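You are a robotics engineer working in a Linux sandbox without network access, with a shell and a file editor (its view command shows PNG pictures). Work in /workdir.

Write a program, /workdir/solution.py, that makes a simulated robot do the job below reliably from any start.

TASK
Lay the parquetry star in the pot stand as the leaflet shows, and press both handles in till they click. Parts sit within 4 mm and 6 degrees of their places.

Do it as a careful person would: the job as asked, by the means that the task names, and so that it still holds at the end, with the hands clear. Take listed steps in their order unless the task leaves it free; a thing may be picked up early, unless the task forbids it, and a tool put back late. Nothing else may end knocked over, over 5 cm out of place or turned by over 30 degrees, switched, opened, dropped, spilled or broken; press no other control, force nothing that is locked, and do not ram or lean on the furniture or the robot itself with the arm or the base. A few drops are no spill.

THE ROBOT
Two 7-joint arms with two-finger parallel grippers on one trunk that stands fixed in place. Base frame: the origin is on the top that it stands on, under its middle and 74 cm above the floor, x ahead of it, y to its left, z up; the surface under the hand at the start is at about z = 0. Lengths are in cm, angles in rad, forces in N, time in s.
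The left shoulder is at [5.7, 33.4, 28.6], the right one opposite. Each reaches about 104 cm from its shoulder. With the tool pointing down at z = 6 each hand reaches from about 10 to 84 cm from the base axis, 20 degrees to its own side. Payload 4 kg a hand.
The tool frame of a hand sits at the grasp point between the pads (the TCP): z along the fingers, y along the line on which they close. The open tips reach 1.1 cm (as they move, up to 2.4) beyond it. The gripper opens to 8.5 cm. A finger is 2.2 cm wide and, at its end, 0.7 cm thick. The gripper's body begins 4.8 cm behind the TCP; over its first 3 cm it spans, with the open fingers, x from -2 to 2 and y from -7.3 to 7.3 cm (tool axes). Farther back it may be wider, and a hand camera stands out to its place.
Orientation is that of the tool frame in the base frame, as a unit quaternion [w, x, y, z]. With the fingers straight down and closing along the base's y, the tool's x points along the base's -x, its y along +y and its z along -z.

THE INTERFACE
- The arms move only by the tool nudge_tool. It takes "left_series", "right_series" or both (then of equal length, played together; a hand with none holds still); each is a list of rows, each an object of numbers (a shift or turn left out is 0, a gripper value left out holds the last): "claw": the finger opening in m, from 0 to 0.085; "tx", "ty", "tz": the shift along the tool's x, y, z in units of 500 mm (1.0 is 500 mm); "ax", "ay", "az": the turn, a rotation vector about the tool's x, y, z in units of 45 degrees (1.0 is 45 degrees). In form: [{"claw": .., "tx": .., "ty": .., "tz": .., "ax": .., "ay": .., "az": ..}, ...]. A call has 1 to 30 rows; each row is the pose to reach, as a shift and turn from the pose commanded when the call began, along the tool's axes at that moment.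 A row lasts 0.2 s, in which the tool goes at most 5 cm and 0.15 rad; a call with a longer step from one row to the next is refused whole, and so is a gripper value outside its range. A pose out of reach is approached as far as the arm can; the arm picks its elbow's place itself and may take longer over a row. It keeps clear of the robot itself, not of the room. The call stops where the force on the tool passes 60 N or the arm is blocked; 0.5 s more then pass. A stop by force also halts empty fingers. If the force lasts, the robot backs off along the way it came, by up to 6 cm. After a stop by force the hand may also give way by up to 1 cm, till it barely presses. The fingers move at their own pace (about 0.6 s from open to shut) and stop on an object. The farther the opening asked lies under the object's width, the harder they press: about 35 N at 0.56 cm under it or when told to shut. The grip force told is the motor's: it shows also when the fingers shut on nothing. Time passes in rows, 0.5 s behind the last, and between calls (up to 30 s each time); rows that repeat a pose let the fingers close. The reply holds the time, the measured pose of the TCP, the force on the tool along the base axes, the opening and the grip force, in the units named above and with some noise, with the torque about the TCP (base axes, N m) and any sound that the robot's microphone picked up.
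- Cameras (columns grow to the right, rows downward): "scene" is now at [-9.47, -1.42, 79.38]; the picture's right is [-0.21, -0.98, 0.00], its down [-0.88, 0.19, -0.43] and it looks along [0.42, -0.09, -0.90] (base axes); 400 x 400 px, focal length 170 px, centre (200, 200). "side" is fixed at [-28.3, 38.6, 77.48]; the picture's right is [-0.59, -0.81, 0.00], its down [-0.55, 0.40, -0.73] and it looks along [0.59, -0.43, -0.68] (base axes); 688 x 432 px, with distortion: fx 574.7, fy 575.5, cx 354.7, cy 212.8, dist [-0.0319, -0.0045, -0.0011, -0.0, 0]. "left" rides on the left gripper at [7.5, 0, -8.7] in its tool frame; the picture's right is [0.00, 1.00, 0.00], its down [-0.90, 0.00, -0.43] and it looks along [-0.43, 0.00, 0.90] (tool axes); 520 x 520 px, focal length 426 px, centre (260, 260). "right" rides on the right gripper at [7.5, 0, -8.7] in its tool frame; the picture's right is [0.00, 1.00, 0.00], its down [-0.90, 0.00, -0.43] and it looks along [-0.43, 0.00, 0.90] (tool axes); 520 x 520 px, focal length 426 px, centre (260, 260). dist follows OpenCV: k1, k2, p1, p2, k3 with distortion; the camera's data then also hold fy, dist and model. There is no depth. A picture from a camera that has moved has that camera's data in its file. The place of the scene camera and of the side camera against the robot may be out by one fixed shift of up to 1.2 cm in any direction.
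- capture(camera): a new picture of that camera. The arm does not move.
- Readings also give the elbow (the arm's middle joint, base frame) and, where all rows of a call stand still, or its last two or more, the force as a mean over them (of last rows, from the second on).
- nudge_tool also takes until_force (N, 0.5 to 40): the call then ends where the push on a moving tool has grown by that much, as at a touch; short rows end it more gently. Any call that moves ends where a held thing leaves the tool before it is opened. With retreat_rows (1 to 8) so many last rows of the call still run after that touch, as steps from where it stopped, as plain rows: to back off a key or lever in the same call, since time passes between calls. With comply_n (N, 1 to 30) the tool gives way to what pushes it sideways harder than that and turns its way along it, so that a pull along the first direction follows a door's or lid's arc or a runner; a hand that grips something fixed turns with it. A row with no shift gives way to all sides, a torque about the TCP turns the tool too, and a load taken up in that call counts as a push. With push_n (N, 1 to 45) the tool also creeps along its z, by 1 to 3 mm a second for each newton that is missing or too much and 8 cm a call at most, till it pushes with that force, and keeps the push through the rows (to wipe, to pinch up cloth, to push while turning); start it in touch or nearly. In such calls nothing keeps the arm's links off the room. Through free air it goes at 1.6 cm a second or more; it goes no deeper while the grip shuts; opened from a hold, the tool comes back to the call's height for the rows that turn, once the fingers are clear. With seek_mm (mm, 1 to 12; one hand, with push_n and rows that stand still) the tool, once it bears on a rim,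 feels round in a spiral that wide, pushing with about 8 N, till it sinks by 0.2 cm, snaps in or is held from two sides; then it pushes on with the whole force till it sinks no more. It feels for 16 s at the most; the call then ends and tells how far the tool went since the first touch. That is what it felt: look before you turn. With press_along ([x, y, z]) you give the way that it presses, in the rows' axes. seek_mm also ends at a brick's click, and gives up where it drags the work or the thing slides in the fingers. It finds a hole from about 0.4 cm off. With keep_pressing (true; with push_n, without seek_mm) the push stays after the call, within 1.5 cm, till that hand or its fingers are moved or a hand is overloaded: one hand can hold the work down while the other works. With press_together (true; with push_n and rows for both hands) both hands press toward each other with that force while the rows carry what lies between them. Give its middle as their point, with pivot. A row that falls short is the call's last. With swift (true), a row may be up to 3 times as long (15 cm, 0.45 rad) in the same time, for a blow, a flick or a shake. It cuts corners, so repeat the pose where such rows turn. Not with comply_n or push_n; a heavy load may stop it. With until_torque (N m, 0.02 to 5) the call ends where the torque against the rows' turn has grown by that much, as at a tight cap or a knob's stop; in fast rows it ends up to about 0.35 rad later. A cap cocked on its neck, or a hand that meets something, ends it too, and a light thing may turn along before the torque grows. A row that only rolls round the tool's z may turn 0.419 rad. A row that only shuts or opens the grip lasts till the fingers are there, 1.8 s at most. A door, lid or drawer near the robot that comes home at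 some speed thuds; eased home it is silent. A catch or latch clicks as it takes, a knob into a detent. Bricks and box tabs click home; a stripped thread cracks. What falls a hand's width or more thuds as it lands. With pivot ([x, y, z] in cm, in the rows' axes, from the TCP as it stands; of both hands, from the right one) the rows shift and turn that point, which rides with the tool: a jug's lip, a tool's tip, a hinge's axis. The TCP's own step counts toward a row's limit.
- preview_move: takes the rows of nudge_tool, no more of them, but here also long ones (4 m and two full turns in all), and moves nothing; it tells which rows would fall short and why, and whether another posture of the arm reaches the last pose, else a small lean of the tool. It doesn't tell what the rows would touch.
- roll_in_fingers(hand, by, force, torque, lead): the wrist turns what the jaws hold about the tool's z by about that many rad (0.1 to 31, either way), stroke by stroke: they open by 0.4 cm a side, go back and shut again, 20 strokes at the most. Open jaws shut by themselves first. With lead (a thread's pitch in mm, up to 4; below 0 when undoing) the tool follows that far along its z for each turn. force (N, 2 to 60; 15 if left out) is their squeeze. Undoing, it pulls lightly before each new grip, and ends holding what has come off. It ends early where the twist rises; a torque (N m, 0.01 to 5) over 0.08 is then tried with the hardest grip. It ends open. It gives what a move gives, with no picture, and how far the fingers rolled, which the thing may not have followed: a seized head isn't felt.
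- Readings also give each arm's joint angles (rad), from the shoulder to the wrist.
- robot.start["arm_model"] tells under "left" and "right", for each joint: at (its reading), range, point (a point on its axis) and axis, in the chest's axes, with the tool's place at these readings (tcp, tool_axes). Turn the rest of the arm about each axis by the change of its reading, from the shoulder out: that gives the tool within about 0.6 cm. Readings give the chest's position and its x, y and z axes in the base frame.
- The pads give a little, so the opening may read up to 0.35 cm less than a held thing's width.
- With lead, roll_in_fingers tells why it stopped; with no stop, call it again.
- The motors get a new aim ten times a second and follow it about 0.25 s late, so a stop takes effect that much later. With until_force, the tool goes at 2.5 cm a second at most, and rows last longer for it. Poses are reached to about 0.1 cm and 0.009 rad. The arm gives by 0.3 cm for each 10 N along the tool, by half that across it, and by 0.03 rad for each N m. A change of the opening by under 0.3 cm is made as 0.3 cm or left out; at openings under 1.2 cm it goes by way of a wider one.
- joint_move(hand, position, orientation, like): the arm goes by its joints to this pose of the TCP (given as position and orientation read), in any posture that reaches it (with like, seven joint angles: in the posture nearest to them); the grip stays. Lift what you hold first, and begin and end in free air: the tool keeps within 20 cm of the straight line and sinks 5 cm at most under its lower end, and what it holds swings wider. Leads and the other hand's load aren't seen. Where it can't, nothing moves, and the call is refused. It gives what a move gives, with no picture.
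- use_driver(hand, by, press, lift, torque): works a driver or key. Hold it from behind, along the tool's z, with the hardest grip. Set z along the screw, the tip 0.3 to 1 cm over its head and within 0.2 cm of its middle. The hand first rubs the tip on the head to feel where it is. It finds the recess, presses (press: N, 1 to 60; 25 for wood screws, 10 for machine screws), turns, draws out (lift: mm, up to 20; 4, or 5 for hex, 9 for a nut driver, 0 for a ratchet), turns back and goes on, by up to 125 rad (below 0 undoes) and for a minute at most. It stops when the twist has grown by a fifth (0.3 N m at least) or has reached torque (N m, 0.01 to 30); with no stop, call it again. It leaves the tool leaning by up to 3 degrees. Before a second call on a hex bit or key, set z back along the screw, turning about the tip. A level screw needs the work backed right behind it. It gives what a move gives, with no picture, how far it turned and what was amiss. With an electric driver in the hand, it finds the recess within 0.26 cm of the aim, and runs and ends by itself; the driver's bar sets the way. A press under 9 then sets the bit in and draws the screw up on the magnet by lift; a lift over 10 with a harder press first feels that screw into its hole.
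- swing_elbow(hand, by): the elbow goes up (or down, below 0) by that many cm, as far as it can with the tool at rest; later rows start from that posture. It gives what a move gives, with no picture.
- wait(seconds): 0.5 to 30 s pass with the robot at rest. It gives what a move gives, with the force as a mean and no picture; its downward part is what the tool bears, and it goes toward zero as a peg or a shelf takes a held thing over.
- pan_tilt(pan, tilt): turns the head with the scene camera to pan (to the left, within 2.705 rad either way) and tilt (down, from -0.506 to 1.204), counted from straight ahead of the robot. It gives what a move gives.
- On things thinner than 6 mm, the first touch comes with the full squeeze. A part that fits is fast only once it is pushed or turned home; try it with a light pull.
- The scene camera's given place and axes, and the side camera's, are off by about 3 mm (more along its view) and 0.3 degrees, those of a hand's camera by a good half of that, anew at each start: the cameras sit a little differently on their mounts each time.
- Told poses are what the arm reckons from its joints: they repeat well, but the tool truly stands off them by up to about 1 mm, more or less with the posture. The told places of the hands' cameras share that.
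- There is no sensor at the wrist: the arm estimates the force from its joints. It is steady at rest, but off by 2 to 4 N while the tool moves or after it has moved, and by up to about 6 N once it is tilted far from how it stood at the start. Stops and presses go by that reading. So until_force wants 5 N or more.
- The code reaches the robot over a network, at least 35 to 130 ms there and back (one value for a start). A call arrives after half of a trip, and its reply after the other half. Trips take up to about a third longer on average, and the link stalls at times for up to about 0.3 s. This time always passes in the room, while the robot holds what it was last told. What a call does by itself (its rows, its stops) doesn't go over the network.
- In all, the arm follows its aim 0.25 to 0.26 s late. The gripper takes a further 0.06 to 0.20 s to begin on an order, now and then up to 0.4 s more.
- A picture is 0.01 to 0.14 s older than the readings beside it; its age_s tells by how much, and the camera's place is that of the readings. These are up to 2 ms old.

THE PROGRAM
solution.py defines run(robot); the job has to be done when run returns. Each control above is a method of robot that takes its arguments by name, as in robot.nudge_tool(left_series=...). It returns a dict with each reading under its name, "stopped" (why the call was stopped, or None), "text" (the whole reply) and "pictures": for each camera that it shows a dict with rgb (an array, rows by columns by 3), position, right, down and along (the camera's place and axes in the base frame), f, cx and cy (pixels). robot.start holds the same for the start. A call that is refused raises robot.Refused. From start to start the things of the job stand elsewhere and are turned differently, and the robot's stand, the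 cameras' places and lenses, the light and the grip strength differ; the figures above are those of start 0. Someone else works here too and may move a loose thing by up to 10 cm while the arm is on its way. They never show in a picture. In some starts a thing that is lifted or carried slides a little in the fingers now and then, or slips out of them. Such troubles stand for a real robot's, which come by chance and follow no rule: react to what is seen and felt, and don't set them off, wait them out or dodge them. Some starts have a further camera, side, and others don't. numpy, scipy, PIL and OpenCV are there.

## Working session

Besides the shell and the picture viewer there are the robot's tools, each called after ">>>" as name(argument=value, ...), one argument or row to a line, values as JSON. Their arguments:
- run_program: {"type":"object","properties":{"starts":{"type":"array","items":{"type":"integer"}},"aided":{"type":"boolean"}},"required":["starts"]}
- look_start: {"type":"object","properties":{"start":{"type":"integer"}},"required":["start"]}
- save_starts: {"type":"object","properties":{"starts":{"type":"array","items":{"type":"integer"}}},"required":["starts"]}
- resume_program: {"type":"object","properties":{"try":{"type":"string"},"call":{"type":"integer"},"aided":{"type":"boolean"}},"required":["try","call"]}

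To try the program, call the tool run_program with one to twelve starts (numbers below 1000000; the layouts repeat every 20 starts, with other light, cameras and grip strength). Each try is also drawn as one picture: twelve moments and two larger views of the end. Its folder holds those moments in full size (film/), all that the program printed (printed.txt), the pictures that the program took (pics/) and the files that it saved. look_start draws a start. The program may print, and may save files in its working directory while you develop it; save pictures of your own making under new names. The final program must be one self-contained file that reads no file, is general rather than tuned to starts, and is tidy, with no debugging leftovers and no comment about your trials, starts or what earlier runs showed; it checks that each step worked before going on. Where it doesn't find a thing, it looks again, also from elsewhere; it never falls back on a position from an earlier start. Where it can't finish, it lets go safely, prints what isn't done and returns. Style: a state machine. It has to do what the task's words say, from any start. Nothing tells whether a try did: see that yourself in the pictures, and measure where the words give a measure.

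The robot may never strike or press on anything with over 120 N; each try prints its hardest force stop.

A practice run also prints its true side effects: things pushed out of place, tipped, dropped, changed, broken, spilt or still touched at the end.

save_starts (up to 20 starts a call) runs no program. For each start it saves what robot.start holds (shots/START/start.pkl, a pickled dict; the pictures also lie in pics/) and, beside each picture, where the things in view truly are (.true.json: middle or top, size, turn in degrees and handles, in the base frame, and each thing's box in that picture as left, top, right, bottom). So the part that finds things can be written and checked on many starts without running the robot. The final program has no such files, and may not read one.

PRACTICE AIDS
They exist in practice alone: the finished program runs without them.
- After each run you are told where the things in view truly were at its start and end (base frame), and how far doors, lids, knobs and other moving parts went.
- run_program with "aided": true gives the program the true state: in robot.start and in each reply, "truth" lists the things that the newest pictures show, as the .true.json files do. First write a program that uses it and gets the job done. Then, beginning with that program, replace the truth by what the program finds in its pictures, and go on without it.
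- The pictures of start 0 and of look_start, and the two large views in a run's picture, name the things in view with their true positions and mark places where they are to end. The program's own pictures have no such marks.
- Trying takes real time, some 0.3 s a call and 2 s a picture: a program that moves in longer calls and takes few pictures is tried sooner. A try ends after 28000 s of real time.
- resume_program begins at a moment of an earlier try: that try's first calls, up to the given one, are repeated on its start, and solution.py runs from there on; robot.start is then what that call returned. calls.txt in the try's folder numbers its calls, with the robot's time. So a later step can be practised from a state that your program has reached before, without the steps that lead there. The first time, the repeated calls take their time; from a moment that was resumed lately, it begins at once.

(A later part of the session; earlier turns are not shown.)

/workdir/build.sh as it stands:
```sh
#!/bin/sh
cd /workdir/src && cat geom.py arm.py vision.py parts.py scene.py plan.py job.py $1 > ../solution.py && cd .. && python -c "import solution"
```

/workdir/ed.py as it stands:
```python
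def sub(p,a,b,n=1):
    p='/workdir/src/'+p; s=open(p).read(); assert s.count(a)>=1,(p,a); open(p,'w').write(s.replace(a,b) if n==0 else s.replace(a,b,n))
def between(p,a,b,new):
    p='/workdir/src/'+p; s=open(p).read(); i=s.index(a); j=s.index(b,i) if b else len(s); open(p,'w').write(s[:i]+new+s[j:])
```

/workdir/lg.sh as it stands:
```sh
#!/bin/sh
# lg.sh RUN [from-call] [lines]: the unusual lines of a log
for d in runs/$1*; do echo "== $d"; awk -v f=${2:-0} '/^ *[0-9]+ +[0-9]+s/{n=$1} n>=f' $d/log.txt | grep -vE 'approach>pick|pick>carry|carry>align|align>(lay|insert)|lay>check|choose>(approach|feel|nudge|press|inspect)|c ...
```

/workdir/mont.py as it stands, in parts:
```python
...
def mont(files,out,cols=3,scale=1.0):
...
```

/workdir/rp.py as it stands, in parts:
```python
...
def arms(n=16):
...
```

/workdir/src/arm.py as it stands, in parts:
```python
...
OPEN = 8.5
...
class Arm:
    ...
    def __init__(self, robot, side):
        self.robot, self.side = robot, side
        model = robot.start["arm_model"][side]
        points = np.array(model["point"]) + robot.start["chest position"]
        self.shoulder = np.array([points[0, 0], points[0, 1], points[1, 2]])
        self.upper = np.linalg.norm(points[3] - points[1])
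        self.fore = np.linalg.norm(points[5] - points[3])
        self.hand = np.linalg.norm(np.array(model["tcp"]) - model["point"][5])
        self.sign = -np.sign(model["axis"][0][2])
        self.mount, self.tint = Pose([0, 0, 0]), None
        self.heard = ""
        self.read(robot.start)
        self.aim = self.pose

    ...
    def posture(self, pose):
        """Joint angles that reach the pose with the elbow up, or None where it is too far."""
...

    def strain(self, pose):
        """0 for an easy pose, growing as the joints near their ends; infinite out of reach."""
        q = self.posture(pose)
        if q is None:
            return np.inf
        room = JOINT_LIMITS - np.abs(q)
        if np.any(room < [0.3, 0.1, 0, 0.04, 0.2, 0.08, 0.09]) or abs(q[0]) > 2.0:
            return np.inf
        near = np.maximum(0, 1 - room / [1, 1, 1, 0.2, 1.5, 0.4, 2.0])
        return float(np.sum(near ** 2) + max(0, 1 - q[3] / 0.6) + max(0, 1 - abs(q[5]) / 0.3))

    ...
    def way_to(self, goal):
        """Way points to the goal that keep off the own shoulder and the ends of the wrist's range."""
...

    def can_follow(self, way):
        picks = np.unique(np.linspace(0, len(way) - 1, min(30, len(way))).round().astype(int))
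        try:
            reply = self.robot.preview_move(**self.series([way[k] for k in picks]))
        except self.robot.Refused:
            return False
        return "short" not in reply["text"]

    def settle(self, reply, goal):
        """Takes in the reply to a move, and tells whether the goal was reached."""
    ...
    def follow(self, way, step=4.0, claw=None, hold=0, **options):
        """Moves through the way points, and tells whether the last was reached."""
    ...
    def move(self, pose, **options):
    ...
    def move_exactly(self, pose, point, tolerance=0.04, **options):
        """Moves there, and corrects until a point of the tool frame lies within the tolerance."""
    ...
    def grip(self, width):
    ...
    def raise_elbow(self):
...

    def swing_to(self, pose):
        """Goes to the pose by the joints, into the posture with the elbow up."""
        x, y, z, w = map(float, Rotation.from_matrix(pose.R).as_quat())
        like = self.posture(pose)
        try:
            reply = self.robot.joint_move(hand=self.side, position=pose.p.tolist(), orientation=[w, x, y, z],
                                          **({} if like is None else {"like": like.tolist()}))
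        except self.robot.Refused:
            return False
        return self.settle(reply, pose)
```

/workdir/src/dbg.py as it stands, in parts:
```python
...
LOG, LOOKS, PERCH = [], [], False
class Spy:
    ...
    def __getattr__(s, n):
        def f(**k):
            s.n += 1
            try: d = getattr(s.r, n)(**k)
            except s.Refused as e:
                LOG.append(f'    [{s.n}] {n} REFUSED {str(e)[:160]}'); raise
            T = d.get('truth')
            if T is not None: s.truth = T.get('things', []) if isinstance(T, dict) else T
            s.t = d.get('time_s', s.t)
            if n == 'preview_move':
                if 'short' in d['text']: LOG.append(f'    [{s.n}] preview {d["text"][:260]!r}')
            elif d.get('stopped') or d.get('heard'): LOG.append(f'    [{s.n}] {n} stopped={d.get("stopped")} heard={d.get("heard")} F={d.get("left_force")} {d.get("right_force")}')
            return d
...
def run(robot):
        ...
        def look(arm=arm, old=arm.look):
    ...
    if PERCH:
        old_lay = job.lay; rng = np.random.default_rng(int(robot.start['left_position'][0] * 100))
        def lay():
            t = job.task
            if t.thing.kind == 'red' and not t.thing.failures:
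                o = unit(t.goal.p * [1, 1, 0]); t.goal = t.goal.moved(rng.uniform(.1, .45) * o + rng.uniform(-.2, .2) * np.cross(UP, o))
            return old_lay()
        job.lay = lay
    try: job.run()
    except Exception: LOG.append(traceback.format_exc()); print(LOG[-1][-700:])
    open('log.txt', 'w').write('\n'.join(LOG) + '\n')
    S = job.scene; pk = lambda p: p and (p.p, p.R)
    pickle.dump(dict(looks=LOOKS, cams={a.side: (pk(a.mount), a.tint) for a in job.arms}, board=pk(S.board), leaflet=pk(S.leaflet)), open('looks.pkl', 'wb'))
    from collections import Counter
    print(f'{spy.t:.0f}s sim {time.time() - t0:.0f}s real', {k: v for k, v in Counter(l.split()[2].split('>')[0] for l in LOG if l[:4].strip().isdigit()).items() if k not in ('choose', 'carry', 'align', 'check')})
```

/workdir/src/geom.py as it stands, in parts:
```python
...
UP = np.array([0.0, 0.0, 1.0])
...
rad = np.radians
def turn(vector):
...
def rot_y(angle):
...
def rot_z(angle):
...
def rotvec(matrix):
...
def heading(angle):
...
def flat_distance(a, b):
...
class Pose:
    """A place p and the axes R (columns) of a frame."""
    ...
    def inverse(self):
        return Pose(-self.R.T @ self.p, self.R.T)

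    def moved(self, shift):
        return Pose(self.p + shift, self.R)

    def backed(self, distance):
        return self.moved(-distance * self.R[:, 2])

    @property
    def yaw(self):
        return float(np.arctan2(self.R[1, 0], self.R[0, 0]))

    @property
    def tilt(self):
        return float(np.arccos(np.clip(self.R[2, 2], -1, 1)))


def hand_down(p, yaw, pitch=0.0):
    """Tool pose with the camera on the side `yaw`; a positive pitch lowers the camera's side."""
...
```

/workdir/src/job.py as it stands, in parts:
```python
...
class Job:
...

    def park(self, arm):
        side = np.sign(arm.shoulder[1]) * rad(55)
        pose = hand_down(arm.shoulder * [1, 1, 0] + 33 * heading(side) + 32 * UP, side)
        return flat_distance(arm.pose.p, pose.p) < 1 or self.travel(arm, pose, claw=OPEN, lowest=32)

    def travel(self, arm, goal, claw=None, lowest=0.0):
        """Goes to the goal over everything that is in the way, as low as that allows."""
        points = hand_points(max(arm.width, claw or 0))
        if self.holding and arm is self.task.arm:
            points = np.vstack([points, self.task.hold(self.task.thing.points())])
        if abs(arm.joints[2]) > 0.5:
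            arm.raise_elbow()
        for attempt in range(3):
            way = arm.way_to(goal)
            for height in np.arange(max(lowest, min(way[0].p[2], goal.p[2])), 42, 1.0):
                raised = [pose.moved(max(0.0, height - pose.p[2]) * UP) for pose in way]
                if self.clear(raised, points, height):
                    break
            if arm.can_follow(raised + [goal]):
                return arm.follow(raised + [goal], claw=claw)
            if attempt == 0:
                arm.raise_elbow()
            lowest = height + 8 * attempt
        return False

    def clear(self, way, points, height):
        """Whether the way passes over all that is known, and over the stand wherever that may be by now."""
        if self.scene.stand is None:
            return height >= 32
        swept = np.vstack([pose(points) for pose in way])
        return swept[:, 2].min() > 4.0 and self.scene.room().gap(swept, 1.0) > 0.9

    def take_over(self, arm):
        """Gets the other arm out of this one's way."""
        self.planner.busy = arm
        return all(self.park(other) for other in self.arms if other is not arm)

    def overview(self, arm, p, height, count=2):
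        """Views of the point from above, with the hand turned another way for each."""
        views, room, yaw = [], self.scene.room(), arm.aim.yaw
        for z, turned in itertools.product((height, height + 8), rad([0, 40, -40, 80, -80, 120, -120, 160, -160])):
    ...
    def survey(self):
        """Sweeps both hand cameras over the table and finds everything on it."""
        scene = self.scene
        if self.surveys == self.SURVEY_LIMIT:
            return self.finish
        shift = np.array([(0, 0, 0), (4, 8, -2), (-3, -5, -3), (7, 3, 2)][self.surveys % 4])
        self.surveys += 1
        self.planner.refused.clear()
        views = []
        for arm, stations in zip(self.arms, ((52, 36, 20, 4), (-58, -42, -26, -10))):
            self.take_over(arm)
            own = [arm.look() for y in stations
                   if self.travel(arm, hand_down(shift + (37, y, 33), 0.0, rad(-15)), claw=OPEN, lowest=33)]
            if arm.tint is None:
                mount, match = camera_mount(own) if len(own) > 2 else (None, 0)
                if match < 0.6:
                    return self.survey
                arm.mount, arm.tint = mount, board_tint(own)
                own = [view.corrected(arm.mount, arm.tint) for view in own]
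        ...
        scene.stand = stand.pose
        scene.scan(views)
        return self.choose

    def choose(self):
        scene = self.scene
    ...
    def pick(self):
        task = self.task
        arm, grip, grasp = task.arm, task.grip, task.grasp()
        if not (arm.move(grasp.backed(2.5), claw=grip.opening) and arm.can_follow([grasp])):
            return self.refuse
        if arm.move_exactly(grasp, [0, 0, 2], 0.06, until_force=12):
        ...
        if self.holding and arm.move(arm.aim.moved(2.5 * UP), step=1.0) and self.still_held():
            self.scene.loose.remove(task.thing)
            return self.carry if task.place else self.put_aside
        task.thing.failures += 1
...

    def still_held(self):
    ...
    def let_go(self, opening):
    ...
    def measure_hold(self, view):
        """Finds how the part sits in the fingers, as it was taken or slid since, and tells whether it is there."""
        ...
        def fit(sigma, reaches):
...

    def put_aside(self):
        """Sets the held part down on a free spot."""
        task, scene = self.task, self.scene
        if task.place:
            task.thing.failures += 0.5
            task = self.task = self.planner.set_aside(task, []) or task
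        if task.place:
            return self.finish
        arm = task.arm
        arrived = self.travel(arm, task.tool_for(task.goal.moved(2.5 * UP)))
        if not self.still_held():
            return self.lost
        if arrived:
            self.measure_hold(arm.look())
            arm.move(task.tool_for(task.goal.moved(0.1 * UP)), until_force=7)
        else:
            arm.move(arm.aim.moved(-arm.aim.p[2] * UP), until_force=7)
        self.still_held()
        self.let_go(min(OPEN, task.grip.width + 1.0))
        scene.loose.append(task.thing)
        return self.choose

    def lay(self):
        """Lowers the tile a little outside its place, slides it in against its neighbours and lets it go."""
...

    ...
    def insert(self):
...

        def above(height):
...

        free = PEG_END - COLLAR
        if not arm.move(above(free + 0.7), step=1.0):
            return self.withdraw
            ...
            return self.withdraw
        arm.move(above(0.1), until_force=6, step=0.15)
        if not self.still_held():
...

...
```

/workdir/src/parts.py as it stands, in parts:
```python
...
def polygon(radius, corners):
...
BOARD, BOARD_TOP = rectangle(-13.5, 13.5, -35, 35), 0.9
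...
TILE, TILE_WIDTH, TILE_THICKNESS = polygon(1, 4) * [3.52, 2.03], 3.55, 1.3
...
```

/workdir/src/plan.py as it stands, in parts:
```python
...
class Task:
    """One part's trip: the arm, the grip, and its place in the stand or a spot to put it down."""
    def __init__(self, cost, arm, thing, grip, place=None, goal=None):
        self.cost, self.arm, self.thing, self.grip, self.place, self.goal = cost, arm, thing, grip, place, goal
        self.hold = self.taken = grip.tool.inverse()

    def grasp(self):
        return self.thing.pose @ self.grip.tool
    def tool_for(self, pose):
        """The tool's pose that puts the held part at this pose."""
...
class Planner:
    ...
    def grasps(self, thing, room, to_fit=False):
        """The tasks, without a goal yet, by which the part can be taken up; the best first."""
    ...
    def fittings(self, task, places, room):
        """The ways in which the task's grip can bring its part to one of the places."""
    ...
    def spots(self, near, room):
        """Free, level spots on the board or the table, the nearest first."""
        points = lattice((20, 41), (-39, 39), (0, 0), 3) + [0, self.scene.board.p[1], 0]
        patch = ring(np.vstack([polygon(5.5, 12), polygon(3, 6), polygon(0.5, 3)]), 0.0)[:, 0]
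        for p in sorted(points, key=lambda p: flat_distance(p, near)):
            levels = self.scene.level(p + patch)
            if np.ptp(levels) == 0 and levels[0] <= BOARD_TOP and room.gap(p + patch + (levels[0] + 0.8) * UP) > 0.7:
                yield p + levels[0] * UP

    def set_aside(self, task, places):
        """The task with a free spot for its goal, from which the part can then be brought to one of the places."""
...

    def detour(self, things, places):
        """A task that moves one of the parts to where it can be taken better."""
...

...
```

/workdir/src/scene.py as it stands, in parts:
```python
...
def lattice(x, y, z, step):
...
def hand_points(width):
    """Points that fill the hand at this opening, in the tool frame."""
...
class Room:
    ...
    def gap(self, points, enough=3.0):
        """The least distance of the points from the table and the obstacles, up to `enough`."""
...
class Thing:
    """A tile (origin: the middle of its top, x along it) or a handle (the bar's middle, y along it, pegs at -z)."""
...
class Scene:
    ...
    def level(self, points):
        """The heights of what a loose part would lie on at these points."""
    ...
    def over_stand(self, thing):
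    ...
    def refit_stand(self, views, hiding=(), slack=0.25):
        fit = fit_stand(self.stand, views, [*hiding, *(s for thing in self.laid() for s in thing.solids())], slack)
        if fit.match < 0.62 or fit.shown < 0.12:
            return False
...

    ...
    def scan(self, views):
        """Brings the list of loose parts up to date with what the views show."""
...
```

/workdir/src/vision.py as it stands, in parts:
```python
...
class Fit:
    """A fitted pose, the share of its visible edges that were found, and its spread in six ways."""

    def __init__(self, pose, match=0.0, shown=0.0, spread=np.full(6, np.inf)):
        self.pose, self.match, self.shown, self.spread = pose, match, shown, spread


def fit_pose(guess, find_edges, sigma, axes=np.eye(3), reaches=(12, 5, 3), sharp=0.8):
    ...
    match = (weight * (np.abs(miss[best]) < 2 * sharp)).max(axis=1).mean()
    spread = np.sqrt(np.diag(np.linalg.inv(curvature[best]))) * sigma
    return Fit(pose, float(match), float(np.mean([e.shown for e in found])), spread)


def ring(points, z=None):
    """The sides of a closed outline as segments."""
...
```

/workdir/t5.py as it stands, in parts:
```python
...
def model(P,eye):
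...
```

```bash
cd /workdir && python - <<'E'
from ed import *
sub('vision.py','''    """A fitted pose, the share of its visible edges that were found, and its spread in six ways."""

    def __init__(self, pose, match=0.0, shown=0.0, spread=np.full(6, np.inf)):
        self.pose, self.match, self.shown, self.spread = pose, match, shown, spread
''','''    """A fitted pose, the share of its visible edges that were found, and the share and count of those visible."""

    def __init__(self, pose, match=0.0, shown=0.0, count=0):
        self.pose, self.match, self.shown, self.count = pose, match, shown, count
''')
sub('vision.py','''    spread = np.sqrt(np.diag(np.linalg.inv(curvature[best]))) * sigma
''','')
sub('vision.py','for e in found])), spread)','for e in found])), len(place))')
sub('scene.py','fit.match < 0.62 or fit.shown < 0.12','fit.match < 0.62 or fit.count < 14')
# arm
sub('arm.py','''        model = robot.start["arm_model"][side]
        points = np.array(model["point"]) + robot.start["chest position"]
''','''        model = robot.start["arm_model"][side]
        points = np.array(model["point"]) + robot.start["chest position"]
        self.links = list(zip(points, np.array(model["axis"]), model["at"]))
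        self.tip = Pose(np.add(model["tcp"], robot.start["chest position"]), np.transpose(model["tool_axes"]))
''')
sub('arm.py','''    def strain(self, pose):''','''    def tool_at(self, joints):
        pose = self.tip
        for (point, axis, at), angle in zip(self.links[::-1], joints[::-1]):
            R = turn(axis * (angle - at))
            pose = Pose(point + R @ (pose.p - point), R @ pose.R)
        return pose

    def strain(self, pose):''')
sub('arm.py','''        near = np.maximum(0, 1 - room /''','''        columns = ((self.shoulder, 15), (self.shoulder * [1, -1, 1], 21), (0 * UP, 15))
        if any(flat_distance(pose.backed(d).p, column) < keep for d in (4, 17, self.hand) for column, keep in columns):
            return np.inf
        near = np.maximum(0, 1 - room /''')
sub('arm.py','''    def can_follow(self, way):
''','''    def keeps_wrist(self, way):
        """Whether the wrist stays bent to the same side all the way."""
        postures = [self.posture(pose) for pose in way]
        return all(q is not None and q[5] * np.sign(self.joints[5]) > 0.15 for q in postures[1:])

    def can_follow(self, way):
''')
between('arm.py','    def swing_to(self',None,'''    def swing_to(self, pose):
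        """Goes to the pose by the joints, into the posture with the elbow up."""
        x, y, z, w = map(float, Rotation.from_matrix(pose.R).as_quat())
        try:
            reply = self.robot.joint_move(hand=self.side, position=pose.p.tolist(), orientation=[w, x, y, z],
                                          like=self.posture(pose).tolist())
        except self.robot.Refused:
            return False
        return self.settle(reply, pose) or (not self.stopped and self.move(pose))
''')
sub('geom.py','''    @property
    def yaw''','''    def raised_to(self, height):
        return self.moved(max(0.0, height - self.p[2]) * UP)

    @property
    def yaw''')
between('job.py','    def park(self','    def take_over(self','''    def park(self, arm):
        side = np.sign(arm.shoulder[1])
        pose = hand_down(arm.shoulder * [1, 1, 0] + 28 * heading(side * rad(72)) + 32 * UP, side * rad(30))
        return flat_distance(arm.pose.p, pose.p) < 1 or self.travel(arm, pose, claw=OPEN, lowest=32)

    def travel(self, arm, goal, claw=None, lowest=0.0):
        """Goes to the goal over everything that is in the way, as low as that allows."""
        points = hand_points(max(arm.width, claw or 0))
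        if self.holding and arm is self.task.arm:
            points = np.vstack([points, self.task.hold(self.task.thing.points())])
        if abs(arm.joints[2]) > 0.6:
            arm.raise_elbow()
        way = arm.way_to(goal)
        for height in np.arange(max(lowest, min(way[0].p[2], goal.p[2])), 42, 1.0):
            raised = [pose.raised_to(height) for pose in way]
            if self.clear(raised, points, 0.9):
                if arm.keeps_wrist(raised) and arm.can_follow(raised + [goal]):
                    return arm.follow(raised + [goal], claw=claw)
                break
        return self.swing(arm, goal, points, claw, lowest)

    def swing(self, arm, goal, points, claw, lowest):
        """Goes to the goal by the joints, higher up, where a straight way would lock the wrist."""
        for height in np.arange(max(lowest, 16), 42, 5.0):
            start, end = arm.aim.raised_to(height), goal.raised_to(height)
            if arm.strain(end) == np.inf or not (arm.can_follow([start]) and arm.move(start, claw=claw)):
                continue
            way = [arm.tool_at(joints) for joints in np.linspace(arm.joints, arm.posture(end), 25)]
            if self.clear(way, points, 2.9) and arm.swing_to(end):
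                return arm.can_follow([goal]) and arm.move(goal)
        return False

    def clear(self, way, points, margin):
        """Whether the way passes over all that is known, and over the stand wherever that may be by now."""
        if self.scene.stand is None:
            return min(pose.p[2] for pose in way) >= 28
        swept = np.vstack([pose(points) for pose in way])
        return swept[:, 2].min() > 3.1 + margin and self.scene.room().gap(swept) > margin

''')
between('job.py','    def put_aside(self):','    def lay(self):','''    def put_aside(self):
        """Sets the held part down on a free spot, or else back where it was."""
        task, scene = self.task, self.scene
        arm = task.arm
        if task.place:
            task.thing.failures += 0.5
        goals = itertools.chain([] if task.place else [task.goal], self.planner.resting_poses(task), [task.origin])
        for goal in itertools.islice(goals, 6):
            arrived = self.travel(arm, task.tool_for(goal.moved(2.5 * UP)))
            if not self.still_held():
                return self.lost
            if arrived:
                self.measure_hold(arm.look())
                arm.move(task.tool_for(goal.moved(0.1 * UP)), until_force=7)
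                self.still_held()
                self.let_go(min(OPEN, task.grip.width + 1.0))
                scene.loose.append(task.thing)
                return self.choose
        return self.finish

''')
sub('job.py','''            self.scene.loose.remove(task.thing)
''','''            self.scene.loose.remove(task.thing)
''')
sub('job.py','''        arm, grip, grasp = task.arm, task.grip, task.grasp()
''','''        arm, grip, grasp = task.arm, task.grip, task.grasp()
        task.origin = task.thing.pose
''')
sub('plan.py','        self.hold = self.taken = grip.tool.inverse()\n','        self.hold = self.taken = grip.tool.inverse()\n        self.origin = thing.pose\n')
between('plan.py','    def set_aside(self','    def detour(self','''    def rests(self, task, p, room):
        """The poses in which the task's part can be put down on the spot, each with its cost."""
        for yaw in rad(np.arange(0, 360, 45)):
            if task.thing.is_handle:
                poses = [Pose(p + 0.65 * UP, rot_z(yaw) @ rot_y(side * np.pi / 2)) for side in (-1, 1)]
                goal = min(poses, key=lambda pose: task.tool_for(pose).R[2, 2])
            else:
                goal = Pose(p + TILE_THICKNESS * UP, rot_z(yaw))
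            tool = task.tool_for(goal.moved(0.2 * UP))
            cost = self.strain(task.arm, tool)
            if cost < 1.5 and room.gap(tool(hand_points(task.grip.width + 0.8)), 0.1) > 0.05:
                yield cost, goal

    def resting_poses(self, task):
        """The easiest pose on each of the nearest free spots."""
        room = self.scene.room(without=task.thing)
        for p in itertools.islice(self.spots(task.thing.pose.p, room), 0, 20, 4):
            yield from (goal for _, goal in sorted(self.rests(task, p, room), key=lambda pair: pair[0])[:1])

    def set_aside(self, task, places):
        """The task with a free spot for its goal, from which the part can then be brought to one of the places."""
        thing, room, ways = task.thing, self.scene.room(without=task.thing), []
        for count, p in enumerate(self.spots(thing.pose.p, room)):
            for cost, goal in self.rests(task, p, room):
                onward = [way.cost for first in self.grasps(Thing(thing.kind, goal), room, to_fit=True)
                          for way in self.fittings(first, places, room)] if places else []
                if onward or not places:
                    ways.append((cost + min(onward, default=0) + 0.1 * count, goal))
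            if ways and min(cost for cost, _ in ways) < 0.6 + 0.3 * count:
                break
        if not ways:
            return None
        return Task(task.cost, task.arm, thing, task.grip, goal=min(ways, key=lambda way: way[0])[1])

''')
between('job.py','''        if not arm.move(above(free + 0.7), step=1.0):''','''        arm.move(above(0.1), until_force=6''','''        if not arm.move_exactly(above(free + 0.25), task.hold(pegs), step=0.5):
            return self.withdraw
''')
sub('dbg.py',"    try: job.run()","    job.STEP_LIMIT = 200\n    try: job.run()")
sub('dbg.py',"""            elif d.get('stopped')""","""            elif n == 'joint_move': LOG.append(f'    [{s.n}] joint_move {d.get("stopped")} dq {np.abs(np.array(d[k["hand"] + "_joint angles"]) - k["like"]).max():.2f}')
            elif d.get('stopped')""")
E
cat > u2.py <<'E'
from rp import *
A=arms(17)
for arm in A:
    print(arm.tool_at(arm.joints).p-arm.pose.p, np.abs(arm.tool_at(arm.joints).R-arm.pose.R).max())
    for pose in (hand_down([32,5,12],1.2,-1.0),hand_down([36,-5,8],-1.5,.5),hand_down([36,15,8],-1.5,-1.1)):
        T=arm.tool_at(arm.posture(pose)); print(T.p-pose.p,np.degrees(rotvec(T.R@pose.R.T)),arm.strain(pose))
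E
python u2.py; ./build.sh dbg.py; cat t13.py | head -40
```

```text
[ 0.05 -0.01  0.06] 0.0015634416365404864
[-0.12 -0.02 -0.  ] [-0.01  0.   -0.01] 0.7003759513092533
[-0.11 -0.06 -0.  ] [-0.01 -0.   -0.01] 0.0
[ 0.07 -0.1   0.  ] [ 0.01 -0.01 -0.  ] inf
[-0.01 -0.05  0.01] 0.0008780713103451226
[-0.09  0.09  0.01] [ 0.01  0.   -0.  ] inf
[-0.01  0.12  0.02] [ 0.01 -0.   -0.01] 0.0
from t7 import *
class R:
    def __init__(s,k): s.start=pickle.load(open(f'shots/{k}/start.pkl','rb'))
def hpose(c,yaw,tilt):
    R=rot_z(rad(yaw))@rot_y(rad(tilt)); return Pose(np.array(c)+R[:,2]*1.7,R)
for s in range(20):
    T=alltruth(s); r=R(s); arms=[Arm(r,h) for h in('left','right')]; S=Scene(arms); t0=time.time()
    st=[t for t in T if 'stand' in t['name']][0]['centre']; S.stand=Pose([*st[:2],2.6]); S.board=Pose([*st[:2],.9])
    L=[t for t in T if 'leaf' in t['name']]; S.leaflet=Pose([*L[0]['centre'][:2],0],rot_z(rad(L[0]['yaw']+90)))@Pose([-9.65,0,0]) if L else Pose([st[0]+19,st[1],0])
    for t in T:
        if 'diamond' in t['name']: S.loose.append(Thing(t['name'].split()[0],Pose(np.array(t['centre'])+[0,0,.65 if t['tilt']==0 else 1.0],rot_z(rad(t['yaw'])))))
        if 'handle' in t['name']: S.loose.append(Thing('handle',hpose(t['centre'],t['yaw'],t['tilt'])))
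    P=Planner(S,arms); out=[]; mx=0
    for k in range(25):
        if not S.open_places(): break
        t1=time.time(); t=P.next_task(); mx=max(mx,time.time()-t1)
        if t is None: g=[list(P.grasps(x,S.room(x))) for x in S.loose if x.kind==S.open_places()[0].kind][0]; out.append(f'NONE {len(g)} {len(list(P.spots([30,0],S.room())))} {[p.pose.p[1] for p in S.open_places()]} {st}'+str([(x.kind,x.pose.p) for x in S.loose if x.kind==S.open_places()[0].kind])); break
        if t.place: t.place.filled=True; S.loose.remove(t.thing)
        else: t.thing.pose=t.goal
        if t.cost>1.2 or not t.place or t.thing.is_handle: out.append(f"{t.thing.kind[0]}{t.arm.side[0].upper()}{t.cost:.1f}{'' if t.place else '*'}")
    print(s,len(T),' '.join(out),round(mx,1))Traceback (most recent call last):
  File "/workdir/u2.py", line 6, in <module>
    T=arm.tool_at(arm.posture(pose)); print(T.p-pose.p,np.degrees(rotvec(T.R@pose.R.T)),arm.strain(pose))
  File "<string>", line 69, in tool_at
TypeError: 'NoneType' object is not subscriptable
```

```bash
cd /workdir && python - <<'E'
from ed import *
sub('job.py','''        scene.scan(views)
        return self.choose

    def choose''','''        scene.scan(views)
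        return self.inspect if any(scene.over_stand(thing) for thing in scene.loose) else self.choose

    def choose''')
E
./build.sh dbg.py; python t13.py 2>&1 | cut -c1-200; grep -n "inspect>choose" runs/013_*/log.txt | cut -c1-90 | head -8; sed -n '628,640p' runs/013_start0/calls.txt | tr '\n' ';'
```

```text
0 16 NONE 3 0 [np.float64(1.7999999999999998)] [32.0, -5.0, 1.8][('cream', array([ 23.2 , -28.7 ,   2.25]))] 0.6
1 16 NONE 3 0 [np.float64(1.7999999999999998)] [32.0, -5.0, 1.8][('cream', array([ 23.2 , -28.7 ,   2.25]))] 0.4
2 16 cR1.1* rL1.0* rR1.0* hR0.1* hL1.7 hR0.4* hL0.8 1.1
3 16 NONE 3 0 [np.float64(1.7999999999999998)] [32.0, -5.0, 1.8][('cream', array([ 23.2 , -28.7 ,   2.25]))] 0.5
4 16 NONE 4 0 [np.float64(1.7999999999999998)] [32.0, -10.0, 1.8][('cream', array([ 23.2 , -33.7 ,   2.25]))] 0.6
5 16 cL0.6* rL0.9* hL1.6 hR1.9 1.4
6 16 NONE 2 0 [np.float64(-3.6)] [27.0, -15.0, 1.8][('cream', array([ 18.2 , -38.7 ,   2.25]))] 0.5
7 16 NONE 4 0 [np.float64(1.7999999999999998)] [32.0, -10.0, 1.8][('cream', array([ 23.2 , -33.7 ,   2.25]))] 0.9
8 16 cR0.8* rR0.7* hL1.7 hR1.6 2.0
9 16 rL1.1* hL1.6 NONE 0 24 [np.float64(-9.81)] [32.0, 5.0, 1.8][('handle', array([ 28.3 , -31.08,   0.6 ]))] 1.5
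10 16 NONE 4 0 [np.float64(1.7999999999999998)] [32.0, -10.0, 1.8][('cream', array([ 23.2 , -33.7 ,   2.25]))] 0.8
11 16 NONE 3 0 [np.float64(1.7999999999999998)] [32.0, -5.0, 1.8][('cream', array([ 23.2 , -28.7 ,   2.25]))] 0.8
12 16 NONE 1 0 [np.float64(1.7999999999999998)] [27.0, -5.0, 1.8][('cream', array([ 18.2 , -28.7 ,   2.25]))] 0.6
13 16 NONE 4 0 [np.float64(1.7999999999999998)] [32.0, -10.0, 1.8][('cream', array([ 23.2 , -33.7 ,   2.25]))] 0.8
14 16 NONE 4 0 [np.float64(1.7999999999999998)] [32.0, -10.0, 1.8][('cream', array([ 23.2 , -33.7 ,   2.25]))] 0.8
15 16 cR0.9* rL1.3 rR0.7* hL2.0 hR1.9* hL0.7 1.9
16 16 NONE 7 0 [np.float64(1.7999999999999998)] [32.0, 0.0, 1.8][('cream', array([ 23.2 , -23.7 ,   2.25]))] 0.5
17 16 NONE 7 0 [np.float64(1.7999999999999998)] [32.0, 0.0, 1.8][('cream', array([ 23.2 , -23.7 ,   2.25]))] 0.6
18 16 NONE 1 0 [np.float64(-3.6)] [27.0, -10.0, 1.8][('cream', array([ 18.2 , -33.7 ,   2.25]))] 0.3
19 16 cL0.6* rL1.0* hL2.4 hR3.1 1.4
runs/013_start0/log.txt:54: 262   330s inspect>choose DDDDD.........[] m 0.94 off [-0.1   
runs/013_start0/log.txt:80: 372   450s inspect>choose DDDDDD.D......[] m 0.94 off [ 0.03  
runs/013_start0/log.txt:132: 629   756s inspect>choose DDDDDDDDDDDD..[] m 0.95 off [-0.04 
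runs/013_start0/log.txt:252:1057  1317s inspect>choose DDDDDDDDDDDD..[] m 0.90 off [-0.07 
runs/013_start0/log.txt:299:1187  1447s inspect>choose DDDDDDDDDDDD..[] m 0.95 off [-0.1  
runs/013_start16/log.txt:131: 552   708s inspect>choose DDDDDDDDDDDD..[] m 0.93 off [ 0.13
runs/013_start17/log.txt:121: 561   738s inspect>choose DDDDDDDDDDDD..[] m 0.94 off [ 0.04
628 740.5 s nudge_tool;629 741.7 s nudge_tool;630 741.7 s preview_move;631 744.1 s nudge_tool;632 744.2 s capture;633 745.6 s swing_elbow;634 745.7 s preview_move;635 749.0 s nudge_tool;636 749.1 s capture;637 749.2 s preview_move;638 754.4 s nudge_tool;639 755.5 s nudge_tool;640 755.6 s capture;
```

```bash
cd /workdir && python - <<'E'
from ed import *
sub('arm.py','''        columns = ((self.shoulder, 15), (self.shoulder * [1, -1, 1], 21), (0 * UP, 15))
        if any(flat_distance(pose.backed(d).p, column) < keep for d in (4, 17, self.hand) for column, keep in columns):
            return np.inf
        near = np.maximum(0, 1 - room / [1, 1, 1, 0.2, 1.5, 0.4, 2.0])
''','''        apart = min(flat_distance(p, column) for p in pose([(0, 0, -4), (6, 0, -12), (0, 0, -self.hand)])
                    for column in (self.shoulder, self.shoulder * [1, -1, 1], UP))
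        if apart < 12:
            return np.inf
        near = np.maximum(0, 1 - np.append(room, apart - 12) / [1, 1, 1, 0.2, 1.5, 0.4, 2.0, 10])
''')
sub('plan.py','''        points = lattice((20, 41), (-39, 39), (0, 0), 3) + [0, self.scene.board.p[1], 0]
        patch = ring(np.vstack([polygon(5.5, 12), polygon(3, 6), polygon(0.5, 3)]), 0.0)[:, 0]
''','''        points = lattice((14, 46), (-48, 48), (0, 0), 2) + [0, self.scene.board.p[1], 0]
        patch = ring(np.vstack([polygon(4.7, 12), polygon(2.6, 6), polygon(0.5, 3)]), 0.0)[:, 0]
        tried = []
''')
sub('plan.py','''            levels = self.scene.level(p + patch)
            if np.ptp(levels) == 0 and levels[0] <= BOARD_TOP and room.gap(p + patch + (levels[0] + 0.8) * UP) > 0.7:
''','''            if any(flat_distance(p, other) < 3.5 for other in tried):
                continue
            levels = self.scene.level(p + patch)
            if np.ptp(levels) == 0 and levels[0] <= BOARD_TOP and room.gap(p + patch + (levels[0] + 0.8) * UP) > 0.7:
                tried.append(p)
''')
E
./build.sh dbg.py; python t13.py 2>&1 | cut -c1-200
```

```text
0 16 hL2.3 hR1.7 1.7
1 16 hL1.7 hR2.7* hR1.7 1.8
2 16 cL1.6 hR0.1* hR1.7 hR0.4* hL1.7 1.4
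3 16 hL1.7 hR1.7* hR1.7 1.9
4 16 rR1.2 hR1.7 hR0.4* hL2.0 1.6
5 16 hL1.6 hR1.9 1.5
6 16 cL4.1 rL1.6 rR0.6* hR1.8 hR0.7* hL0.7 1.2
7 16 rL1.3 hL2.0 hR1.6 1.8
8 16 hL1.7 hR1.6 1.4
9 16 rR1.4 hL1.6 NONE 0 55 [np.float64(-9.81)] [32.0, 5.0, 1.8][('handle', array([ 28.3 , -31.08,   0.6 ]))] 2.3
10 16 rL1.3 hL1.0 hR1.9 1.6
11 16 hL2.5 hR3.5* hL1.8 1.5
12 16 cL1.6 hL0.8 hL2.8 1.5
13 16 rL1.3 hR0.1* hR1.7 hR0.4* hR1.9 1.7
14 16 rL1.3 hR1.6 hR1.9 1.8
15 16 rL1.3 hL2.0 hR1.9* hR1.7 1.8
16 16 rL1.4 hL0.7 hR0.9 1.8
17 16 hR0.7 hR1.6 2.6
18 16 cL1.6 rL1.3 hR2.0 hL1.2 2.1
19 16 hL2.4 hR3.1 2.0
```

>>> run_program(
  starts=[0,1,6,9],
  aided=true,
)

```text
start 0: the program ran to its end; ended at 926 s after 716 calls; force stops 0; side effects: none; picture: runs/014_start0/film.png
truly, at the start (base frame, cm): cream diamond middle [32.0, 19.3, 1.6], turned 24.0 degrees; black diamond middle [26.6, 11.5, 1.6], turned -18.0 degrees; cream diamond middle [23.2, -28.7, 1.6], turned -14.0 degrees; black diamond middle [32.0, -22.1, 1.6], turned 24.0 degrees; cream diamond middle [40.8, 11.5, 1.6], turned -8.0 degrees; black diamond middle [42.0, -31.0, 1.6], turned -164.0 degrees; red diamond middle [43.5, 28.6, 1.6], turned -171.0 degrees; red diamond middle [23.2, 21.4, 1.6], turned -170.0 degrees; red diamond middle [40.8, 18.7, 1.6], turned -8.0 degrees; red diamond middle [23.2, -21.5, 1.6], turned -14.0 degrees; red diamond middle [44.5, -22.9, 1.6], turned -121.0 degrees; red diamond middle [32.0, -29.3, 1.6], turned 24.0 degrees; bar handle middle [32.1, 31.8, 1.2], turned 111.0 degrees; bar handle middle [29.3, -47.8, 0.6], turned -20.0 degrees; parquetry leaflet middle [60.4, -0.9, 13.3], turned -88.0 degrees; pot stand middle [32.0, -5.0, 1.8], turned -90.0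 degrees
truly, at the end (base frame, cm): cream diamond middle [29.0, -3.2, 2.6], turned -30.0 degrees; black diamond middle [32.1, -1.4, 2.6], turned -90.0 degrees; cream diamond middle [32.1, -8.8, 2.6], turned -90.0 degrees; black diamond middle [35.1, -6.8, 2.6], turned -30.0 degrees; cream diamond middle [35.1, -3.2, 2.6], turned 30.0 degrees; black diamond middle [29.1, -6.8, 2.6], turned -150.0 degrees; red diamond middle [25.9, -5.1, 2.6], turned 89.0 degrees; red diamond middle [28.9, 0.4, 2.6], turned -150.0 degrees; red diamond middle [35.1, 0.5, 2.6], turned -30.0 degrees; red diamond middle [24.5, -11.7, 2.4], turned -40.0 degrees; red diamond middle [38.2, -5.0, 2.6], turned -90.0 degrees; red diamond middle [28.8, -10.4, 2.6], turned -30.0 degrees; bar handle middle [32.2, 31.9, 1.2], turned 111.0 degrees; bar handle middle [29.3, -47.8, 0.6], turned -20.0 degrees
Not done: 1 red not in place; 2 handle not in place
926s sim 743s real {'survey': 8, 'approach': 14, 'pick': 13, 'lost': 2, 'search': 2, 'inspect': 2, 'lay': 11, 'feel': 11}

start 1: the program ran to its end; ended at 53 s after 62 calls; force stops 0; side effects: none; picture: runs/014_start1/film.png
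truly, at the start (base frame, cm): cream diamond middle [43.6, 35.2, 0.7], turned -73.0 degrees; black diamond middle [23.2, 11.5, 1.6], turned -14.0 degrees; cream diamond middle [23.2, -28.7, 1.6], turned -14.0 degrees; black diamond middle [32.0, -22.1, 1.6], turned 24.0 degrees; cream diamond middle [46.4, 8.6, 1.3], turned -88.0 degrees; black diamond middle [42.4, -31.5, 1.6], turned 94.0 degrees; red diamond middle [32.0, 12.1, 1.6], turned 24.0 degrees; red diamond middle [23.2, 18.7, 1.6], turned -14.0 degrees; red diamond middle [40.8, 18.7, 1.6], turned -8.0 degrees; red diamond middle [18.6, -7.6, 1.6], turned -94.0 degrees; red diamond middle [41.7, -21.6, 1.6], turned 126.0 degrees; red diamond middle [32.0, -29.3, 1.6], turned 24.0 degrees; bar handle middle [43.9, 24.7, 1.5], turned -70.0 degrees; bar handle middle [29.0, -42.1, 1.2], turned -138.0 degrees; parquetry leaflet middle [59.8, -7.5, 13.3], turned -91.0 degrees; pot stand middle [32.0, -5.0, 1.8], turned -90.0 degrees
truly, at the end (base frame, cm): cream diamond middle [43.6, 35.2, 0.7], turned -73.0 degrees; black diamond middle [23.2, 11.5, 1.6], turned -14.0 degrees; cream diamond middle [23.2, -28.7, 1.6], turned -14.0 degrees; black diamond middle [32.0, -22.1, 1.6], turned 24.0 degrees; cream diamond middle [46.4, 8.6, 1.3], turned -88.0 degrees; black diamond middle [42.4, -31.5, 1.6], turned 94.0 degrees; red diamond middle [32.0, 12.1, 1.6], turned 24.0 degrees; red diamond middle [23.2, 18.7, 1.6], turned -14.0 degrees; red diamond middle [40.8, 18.7, 1.6], turned -8.0 degrees; red diamond middle [18.6, -7.6, 1.6], turned -94.0 degrees; red diamond middle [41.7, -21.6, 1.6], turned 126.0 degrees; red diamond middle [32.0, -29.3, 1.6], turned 24.0 degrees; bar handle middle [43.9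, 24.7, 1.5], turned -70.0 degrees; bar handle middle [29.0, -42.1, 1.2], turned -138.0 degrees
Not done: 3 cream not in place; 3 black not in place; 6 red not in place; 2 handle not in place
53s sim 33s real {'survey': 8}

start 6: the program ran to its end; ended at 99 s after 107 calls; force stops 0; side effects: none; picture: runs/014_start6/film.png
truly, at the start (base frame, cm): cream diamond middle [31.4, 27.6, 0.7], turned -83.0 degrees; black diamond middle [18.2, 1.5, 1.6], turned -14.0 degrees; cream diamond middle [18.2, -38.7, 1.6], turned -14.0 degrees; black diamond middle [27.0, -32.1, 1.6], turned 24.0 degrees; cream diamond middle [38.3, 2.0, 1.6], turned 127.0 degrees; black diamond middle [35.8, -38.7, 1.6], turned -8.0 degrees; red diamond middle [27.0, 2.1, 1.6], turned 24.0 degrees; red diamond middle [18.2, 8.7, 1.6], turned -14.0 degrees; red diamond middle [38.3, 18.2, 1.6], turned 174.0 degrees; red diamond middle [18.2, -31.5, 1.6], turned -14.0 degrees; red diamond middle [35.8, -31.5, 1.6], turned -8.0 degrees; red diamond middle [27.0, -39.3, 1.6], turned 24.0 degrees; bar handle middle [45.0, 11.3, 0.6], turned -106.0 degrees; bar handle middle [29.7, -52.7, 0.9], turned -56.0 degrees; parquetry leaflet middle [54.5, -15.0, 13.3], turned -90.0 degrees; pot stand middle [27.0, -15.0, 1.8], turned -90.0 degrees
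truly, at the end (base frame, cm): cream diamond middle [31.4, 27.6, 0.7], turned -83.0 degrees; black diamond middle [18.2, 1.5, 1.6], turned -14.0 degrees; cream diamond middle [18.2, -38.7, 1.6], turned -14.0 degrees; black diamond middle [27.0, -32.1, 1.6], turned 24.0 degrees; cream diamond middle [38.3, 2.0, 1.6], turned 127.0 degrees; black diamond middle [35.8, -38.7, 1.6], turned -8.0 degrees; red diamond middle [27.0, 2.1, 1.6], turned 24.0 degrees; red diamond middle [18.2, 8.7, 1.6], turned -14.0 degrees; red diamond middle [38.3, 18.2, 1.6], turned 174.0 degrees; red diamond middle [18.2, -31.5, 1.6], turned -14.0 degrees; red diamond middle [35.8, -31.5, 1.6], turned -8.0 degrees; red diamond middle [27.0, -39.3, 1.6], turned 24.0 degrees; bar handle middle [45.0, 11.3, 0.6], turned -106.0 degrees; bar handle middle [29.7, -52.7, 0.9], turned -56.0 degrees
Not done: 3 cream not in place; 3 black not in place; 6 red not in place; 2 handle not in place
98s sim 69s real {'survey': 8}

start 9: the program ran to its end; ended at 1088 s after 826 calls; force stops 0; side effects: none; picture: runs/014_start9/film.png
truly, at the start (base frame, cm): cream diamond middle [40.8, 31.7, 1.6], turned 121.0 degrees; black diamond middle [24.7, 22.4, 1.6], turned 165.0 degrees; cream diamond middle [23.2, -18.7, 1.6], turned -14.0 degrees; black diamond middle [32.0, -12.1, 1.6], turned 24.0 degrees; cream diamond middle [44.3, 20.1, 1.6], turned -7.0 degrees; black diamond middle [40.8, -18.7, 1.6], turned -8.0 degrees; red diamond middle [35.5, 21.8, 1.6], turned -135.0 degrees; red diamond middle [18.9, 28.9, 1.6], turned 179.0 degrees; red diamond middle [41.9, 41.5, 1.3], turned 86.0 degrees; red diamond middle [23.2, -11.5, 1.6], turned -14.0 degrees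; red diamond middle [40.8, -11.5, 1.6], turned -8.0 degrees; red diamond middle [32.0, -19.3, 1.6], turned 24.0 degrees; bar handle middle [32.1, 41.0, 1.1], turned 63.0 degrees; bar handle middle [28.3, -29.7, 1.6], turned -90.0 degrees; pot stand middle [32.0, 5.0, 1.8], turned -90.0 degrees; parquetry project board middle [32.0, 5.0, 1.2], turned -90.0 degrees
truly, at the end (base frame, cm): cream diamond middle [31.9, 1.5, 2.6], turned 90.0 degrees; black diamond middle [28.8, 3.3, 2.6], turned -150.0 degrees; cream diamond middle [28.8, 6.9, 2.6], turned -30.0 degrees; black diamond middle [31.9, 8.6, 2.6], turned 90.0 degrees; cream diamond middle [35.0, 6.9, 2.6], turned 31.0 degrees; black diamond middle [35.1, 3.2, 2.6], turned -29.0 degrees; red diamond middle [35.1, 10.5, 2.6], turned 151.0 degrees; red diamond middle [38.1, 5.2, 2.6], turned -89.0 degrees; red diamond middle [35.2, -0.4, 2.6], turned 31.0 degrees; red diamond middle [28.9, -0.4, 2.6], turned -31.0 degrees; red diamond middle [28.8, 10.5, 2.6], turned 30.0 degrees; red diamond middle [25.7, 5.0, 2.6], turned 90.0 degrees; bar handle middle [32.0, 14.8, 3.8], turned -90.0 degrees; bar handle middle [28.3, -29.7, 1.6], turned -90.0 degrees
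Not done: 1 handle not in place
1088s sim 871s real {'survey': 8, 'approach': 18, 'pick': 16, 'lost': 1, 'search': 2, 'inspect': 3, 'lay': 13, 'feel': 12, 'withdraw': 1, 'regain_stand': 1, 'put_aside': 1, 'insert': 1, 'press': 1}
```

```bash
cd /workdir; ./lg.sh 014 0 22
```

```text
== runs/014_start0
   0    44s survey>choose cream:3 black:3 red:6 handle:2 
  50    75s carry>lost  
    [52] nudge_tool row 7 (right hand): the held thing left the tool
  52    75s lost>search  
  53    81s search>inspect  
  59    96s inspect>choose ..............[('cream', array([37.44,  0.83,  3.87]))] m 0.48 off [ 0.02  0.05 -0.25] yaw 0.4
 432   516s carry>lost  
    [434] nudge_tool row 11 (left hand): the held thing left the tool
 434   516s lost>search  
 435   525s search>inspect  
 444   538s inspect>choose DDDDDDDDD.....[] m 0.87 off [ 0.17 -0.06 -0.23] yaw -0.3
 485   581s choose>survey  
 485   616s survey>choose cream:0 black:1 red:2 handle:2 
 552   675s choose>survey  
 552   711s survey>choose cream:0 black:1 red:1 handle:2 
 581   736s approach>choose err [-0.22 -0.16 -1.25] yaw 2.5 tilt 19.5/35 
 592   736s choose>survey  
 592   770s survey>choose cream:0 black:1 red:1 handle:2 
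 620   770s choose>survey  
 620   816s survey>choose cream:0 black:1 red:1 handle:2 
 651   816s choose>survey  
 651   866s survey>choose cream:0 black:1 red:1 handle:2 
== runs/014_start1
   0    17s survey>survey cream:0 black:0 red:0 handle:0 
    [6] nudge_tool row 3 (left hand): the arm was blocked
    [8] nudge_tool row 2 (left hand): the arm was blocked (forearm on something outside)
    [10] nudge_tool row 2 (left hand): the arm was blocked
    [12] nudge_tool row 2 (left hand): the arm was blocked
  12    22s survey>survey cream:0 black:0 red:0 handle:0 
    [14] nudge_tool row 2 (left hand): the arm was blocked (forearm on something outside)
    [16] nudge_tool row 2 (left hand): the arm was blocked (forearm on something outside)
    [18] nudge_tool row 2 (left hand): the arm was blocked (forearm on something outside)
    [20] nudge_tool row 2 (left hand): the arm was blocked (forearm on something outside)
  20    26s survey>survey cream:0 black:0 red:0 handle:0 
    [22] nudge_tool row 2 (left hand): the arm was blocked (forearm on something outside)
    [24] nudge_tool row 2 (left hand): the arm was blocked (forearm on something outside)
    [26] nudge_tool row 2 (left hand): the arm was blocked (forearm on something outside)
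    [28] nudge_tool row 2 (left hand): the arm was blocked (forearm on something outside)
  28    31s survey>survey cream:0 black:0 red:0 handle:0 
    [30] nudge_tool row 2 (left hand): the arm was blocked (forearm on something outside)
    [32] nudge_tool row 2 (left hand): the arm was blocked (forearm on something outside)
    [34] nudge_tool row 2 (left hand): the arm was blocked (forearm on something outside)
    [36] nudge_tool row 3 (left hand): the arm was blocked (forearm on something outside)
  36    37s survey>survey cream:0 black:0 red:0 handle:0 
    [38] nudge_tool row 2 (left hand): the arm was blocked (forearm on something outside)
== runs/014_start6
   0     8s survey>survey cream:0 black:0 red:0 handle:0 
    [3] nudge_tool row 4 (right hand): the arm was blocked (forearm on something outside)
    [5] nudge_tool row 4 (left hand): the arm was blocked (forearm on something outside)
    [7] nudge_tool row 2 (left hand): the arm was blocked
    [9] nudge_tool row 2 (left hand): the arm was blocked (forearm on something outside)
    [11] nudge_tool row 2 (left hand): the arm was blocked (forearm on something outside)
  11    14s survey>survey cream:0 black:0 red:0 handle:0 
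    [13] nudge_tool row 2 (right hand): the arm was blocked (forearm on something outside)
    [15] nudge_tool row 2 (left hand): the arm was blocked (forearm on something outside)
    [17] nudge_tool row 2 (left hand): the arm was blocked (forearm on something outside)
    [19] nudge_tool row 2 (left hand): the arm was blocked (forearm on something outside)
    [21] nudge_tool row 2 (left hand): the arm was blocked (forearm on something outside)
  21    21s survey>survey cream:0 black:0 red:0 handle:0 
    [23] nudge_tool row 3 (right hand): the arm was blocked (forearm on something outside)
    [25] nudge_tool row 3 (left hand): the arm was blocked (forearm on something outside)
    [27] nudge_tool row 4 (left hand): the arm was blocked (forearm on something outside)
    [29] nudge_tool row 2 (left hand): the arm was blocked (forearm on something outside)
    [31] nudge_tool row 5 (left hand): the arm was blocked (forearm on something outside)
  31    28s survey>survey cream:0 black:0 red:0 handle:0 
    [33] nudge_tool row 2 (right hand): the arm was blocked (forearm on something outside)
    [35] nudge_tool row 3 (left hand): the arm was blocked
    [37] nudge_tool row 4 (left hand): the arm was blocked (forearm on something outside)
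== runs/014_start9
   0    45s survey>choose cream:3 black:3 red:6 handle:2 
  45    71s carry>lost  
    [47] nudge_tool row 8 (right hand): the held thing left the tool
  47    72s lost>search  
  48    80s search>inspect  
  55    96s inspect>choose ..............[('cream', array([34.49,  8.33,  3.39]))] m 0.51 off [ 0.05  0.04 -0.33] yaw 1.1
  66   101s approach>choose err [ 0.01 -0.09 -0.07] yaw -1.1 tilt 7.5/0 
  72   101s choose>survey  
  72   141s survey>inspect cream:3 black:3 red:6 handle:2 
 105   163s inspect>choose ..............[('cream', array([34.49,  8.38,  3.45]))] m 0.48 off [ 0.07 -0.1  -0.39] yaw 0.5
 268   355s pick>search  
 281   362s search>choose  
 520   647s lay>withdraw  hold [-0.08 -0.01 -0.04] [-0.27  0.73  0.33] stand [31.94  4.95  2.57] -0.3 hold match 0.85 0.85
 522   649s withdraw>align  
 566   711s align>regain_stand err [0.17 0.02 0.01] yaw -1.1 tilt 0.9/4 hold [-0.    0.05  0.14] [-0.31  0.67  0.83] stand [32.02  4.99  2.73] -0.2 ho
 567   718s regain_stand>carry  
 598   766s inspect>choose DDDDDDDDDDDD..[] m 0.94 off [0.16 0.   0.19] yaw 0.5
 609   766s choose>survey  
 609   811s survey>choose cream:0 black:0 red:0 handle:2 
 641   832s approach>choose err [ 0.08 -0.12 -0.32] yaw -79.9 tilt 89.6/88 
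 657   846s pick>put_aside  
 662   855s put_aside>choose  hold match 0.68 0.65
```

```bash
cd /workdir && ls runs/014_start1/film; head -9 runs/014_start1/calls.txt | tr '\n' ';'; python - <<'E'
from rp import *
for n in (1,6):
    for a in arms(n): print(n,a.side,a.pose.p,a.joints)
F=sorted(glob.glob('runs/014_start1/film/*'));G=sorted(glob.glob('runs/014_start6/film/*'))
mont([F[0],F[3],F[11],G[0],G[1],G[11]],'v/a.png',3,1.15)
E
```

```text
00_0s.png
01_6s.png
02_12s.png
03_17s.png
04_23s.png
05_29s.png
06_29s.png
07_34s.png
08_40s.png
09_46s.png
10_53s.png
11_53s.png
1 0.1 s preview_move;2 6.4 s nudge_tool;3 9.5 s nudge_tool;4 11.8 s swing_elbow;5 12.0 s preview_move;6 13.2 s nudge_tool;7 13.4 s preview_move;8 14.4 s nudge_tool;9 14.6 s preview_move;1 left [54.42 40.87 25.84] [ 0.48  0.67  1.17  1.43 -0.62  1.44 -2.45]
1 right [45.37 -7.4  30.03] [ 0.36  0.42 -0.33  1.37  0.13  1.37  2.45]
6 left [44.86  9.82 25.02] [ 0.21  0.44 -0.48  1.54  0.21  1.22  2.41]
6 right [ 50.87 -29.76  26.55] [-0.55  0.56 -1.    1.51  0.48  1.33  2.64]
```

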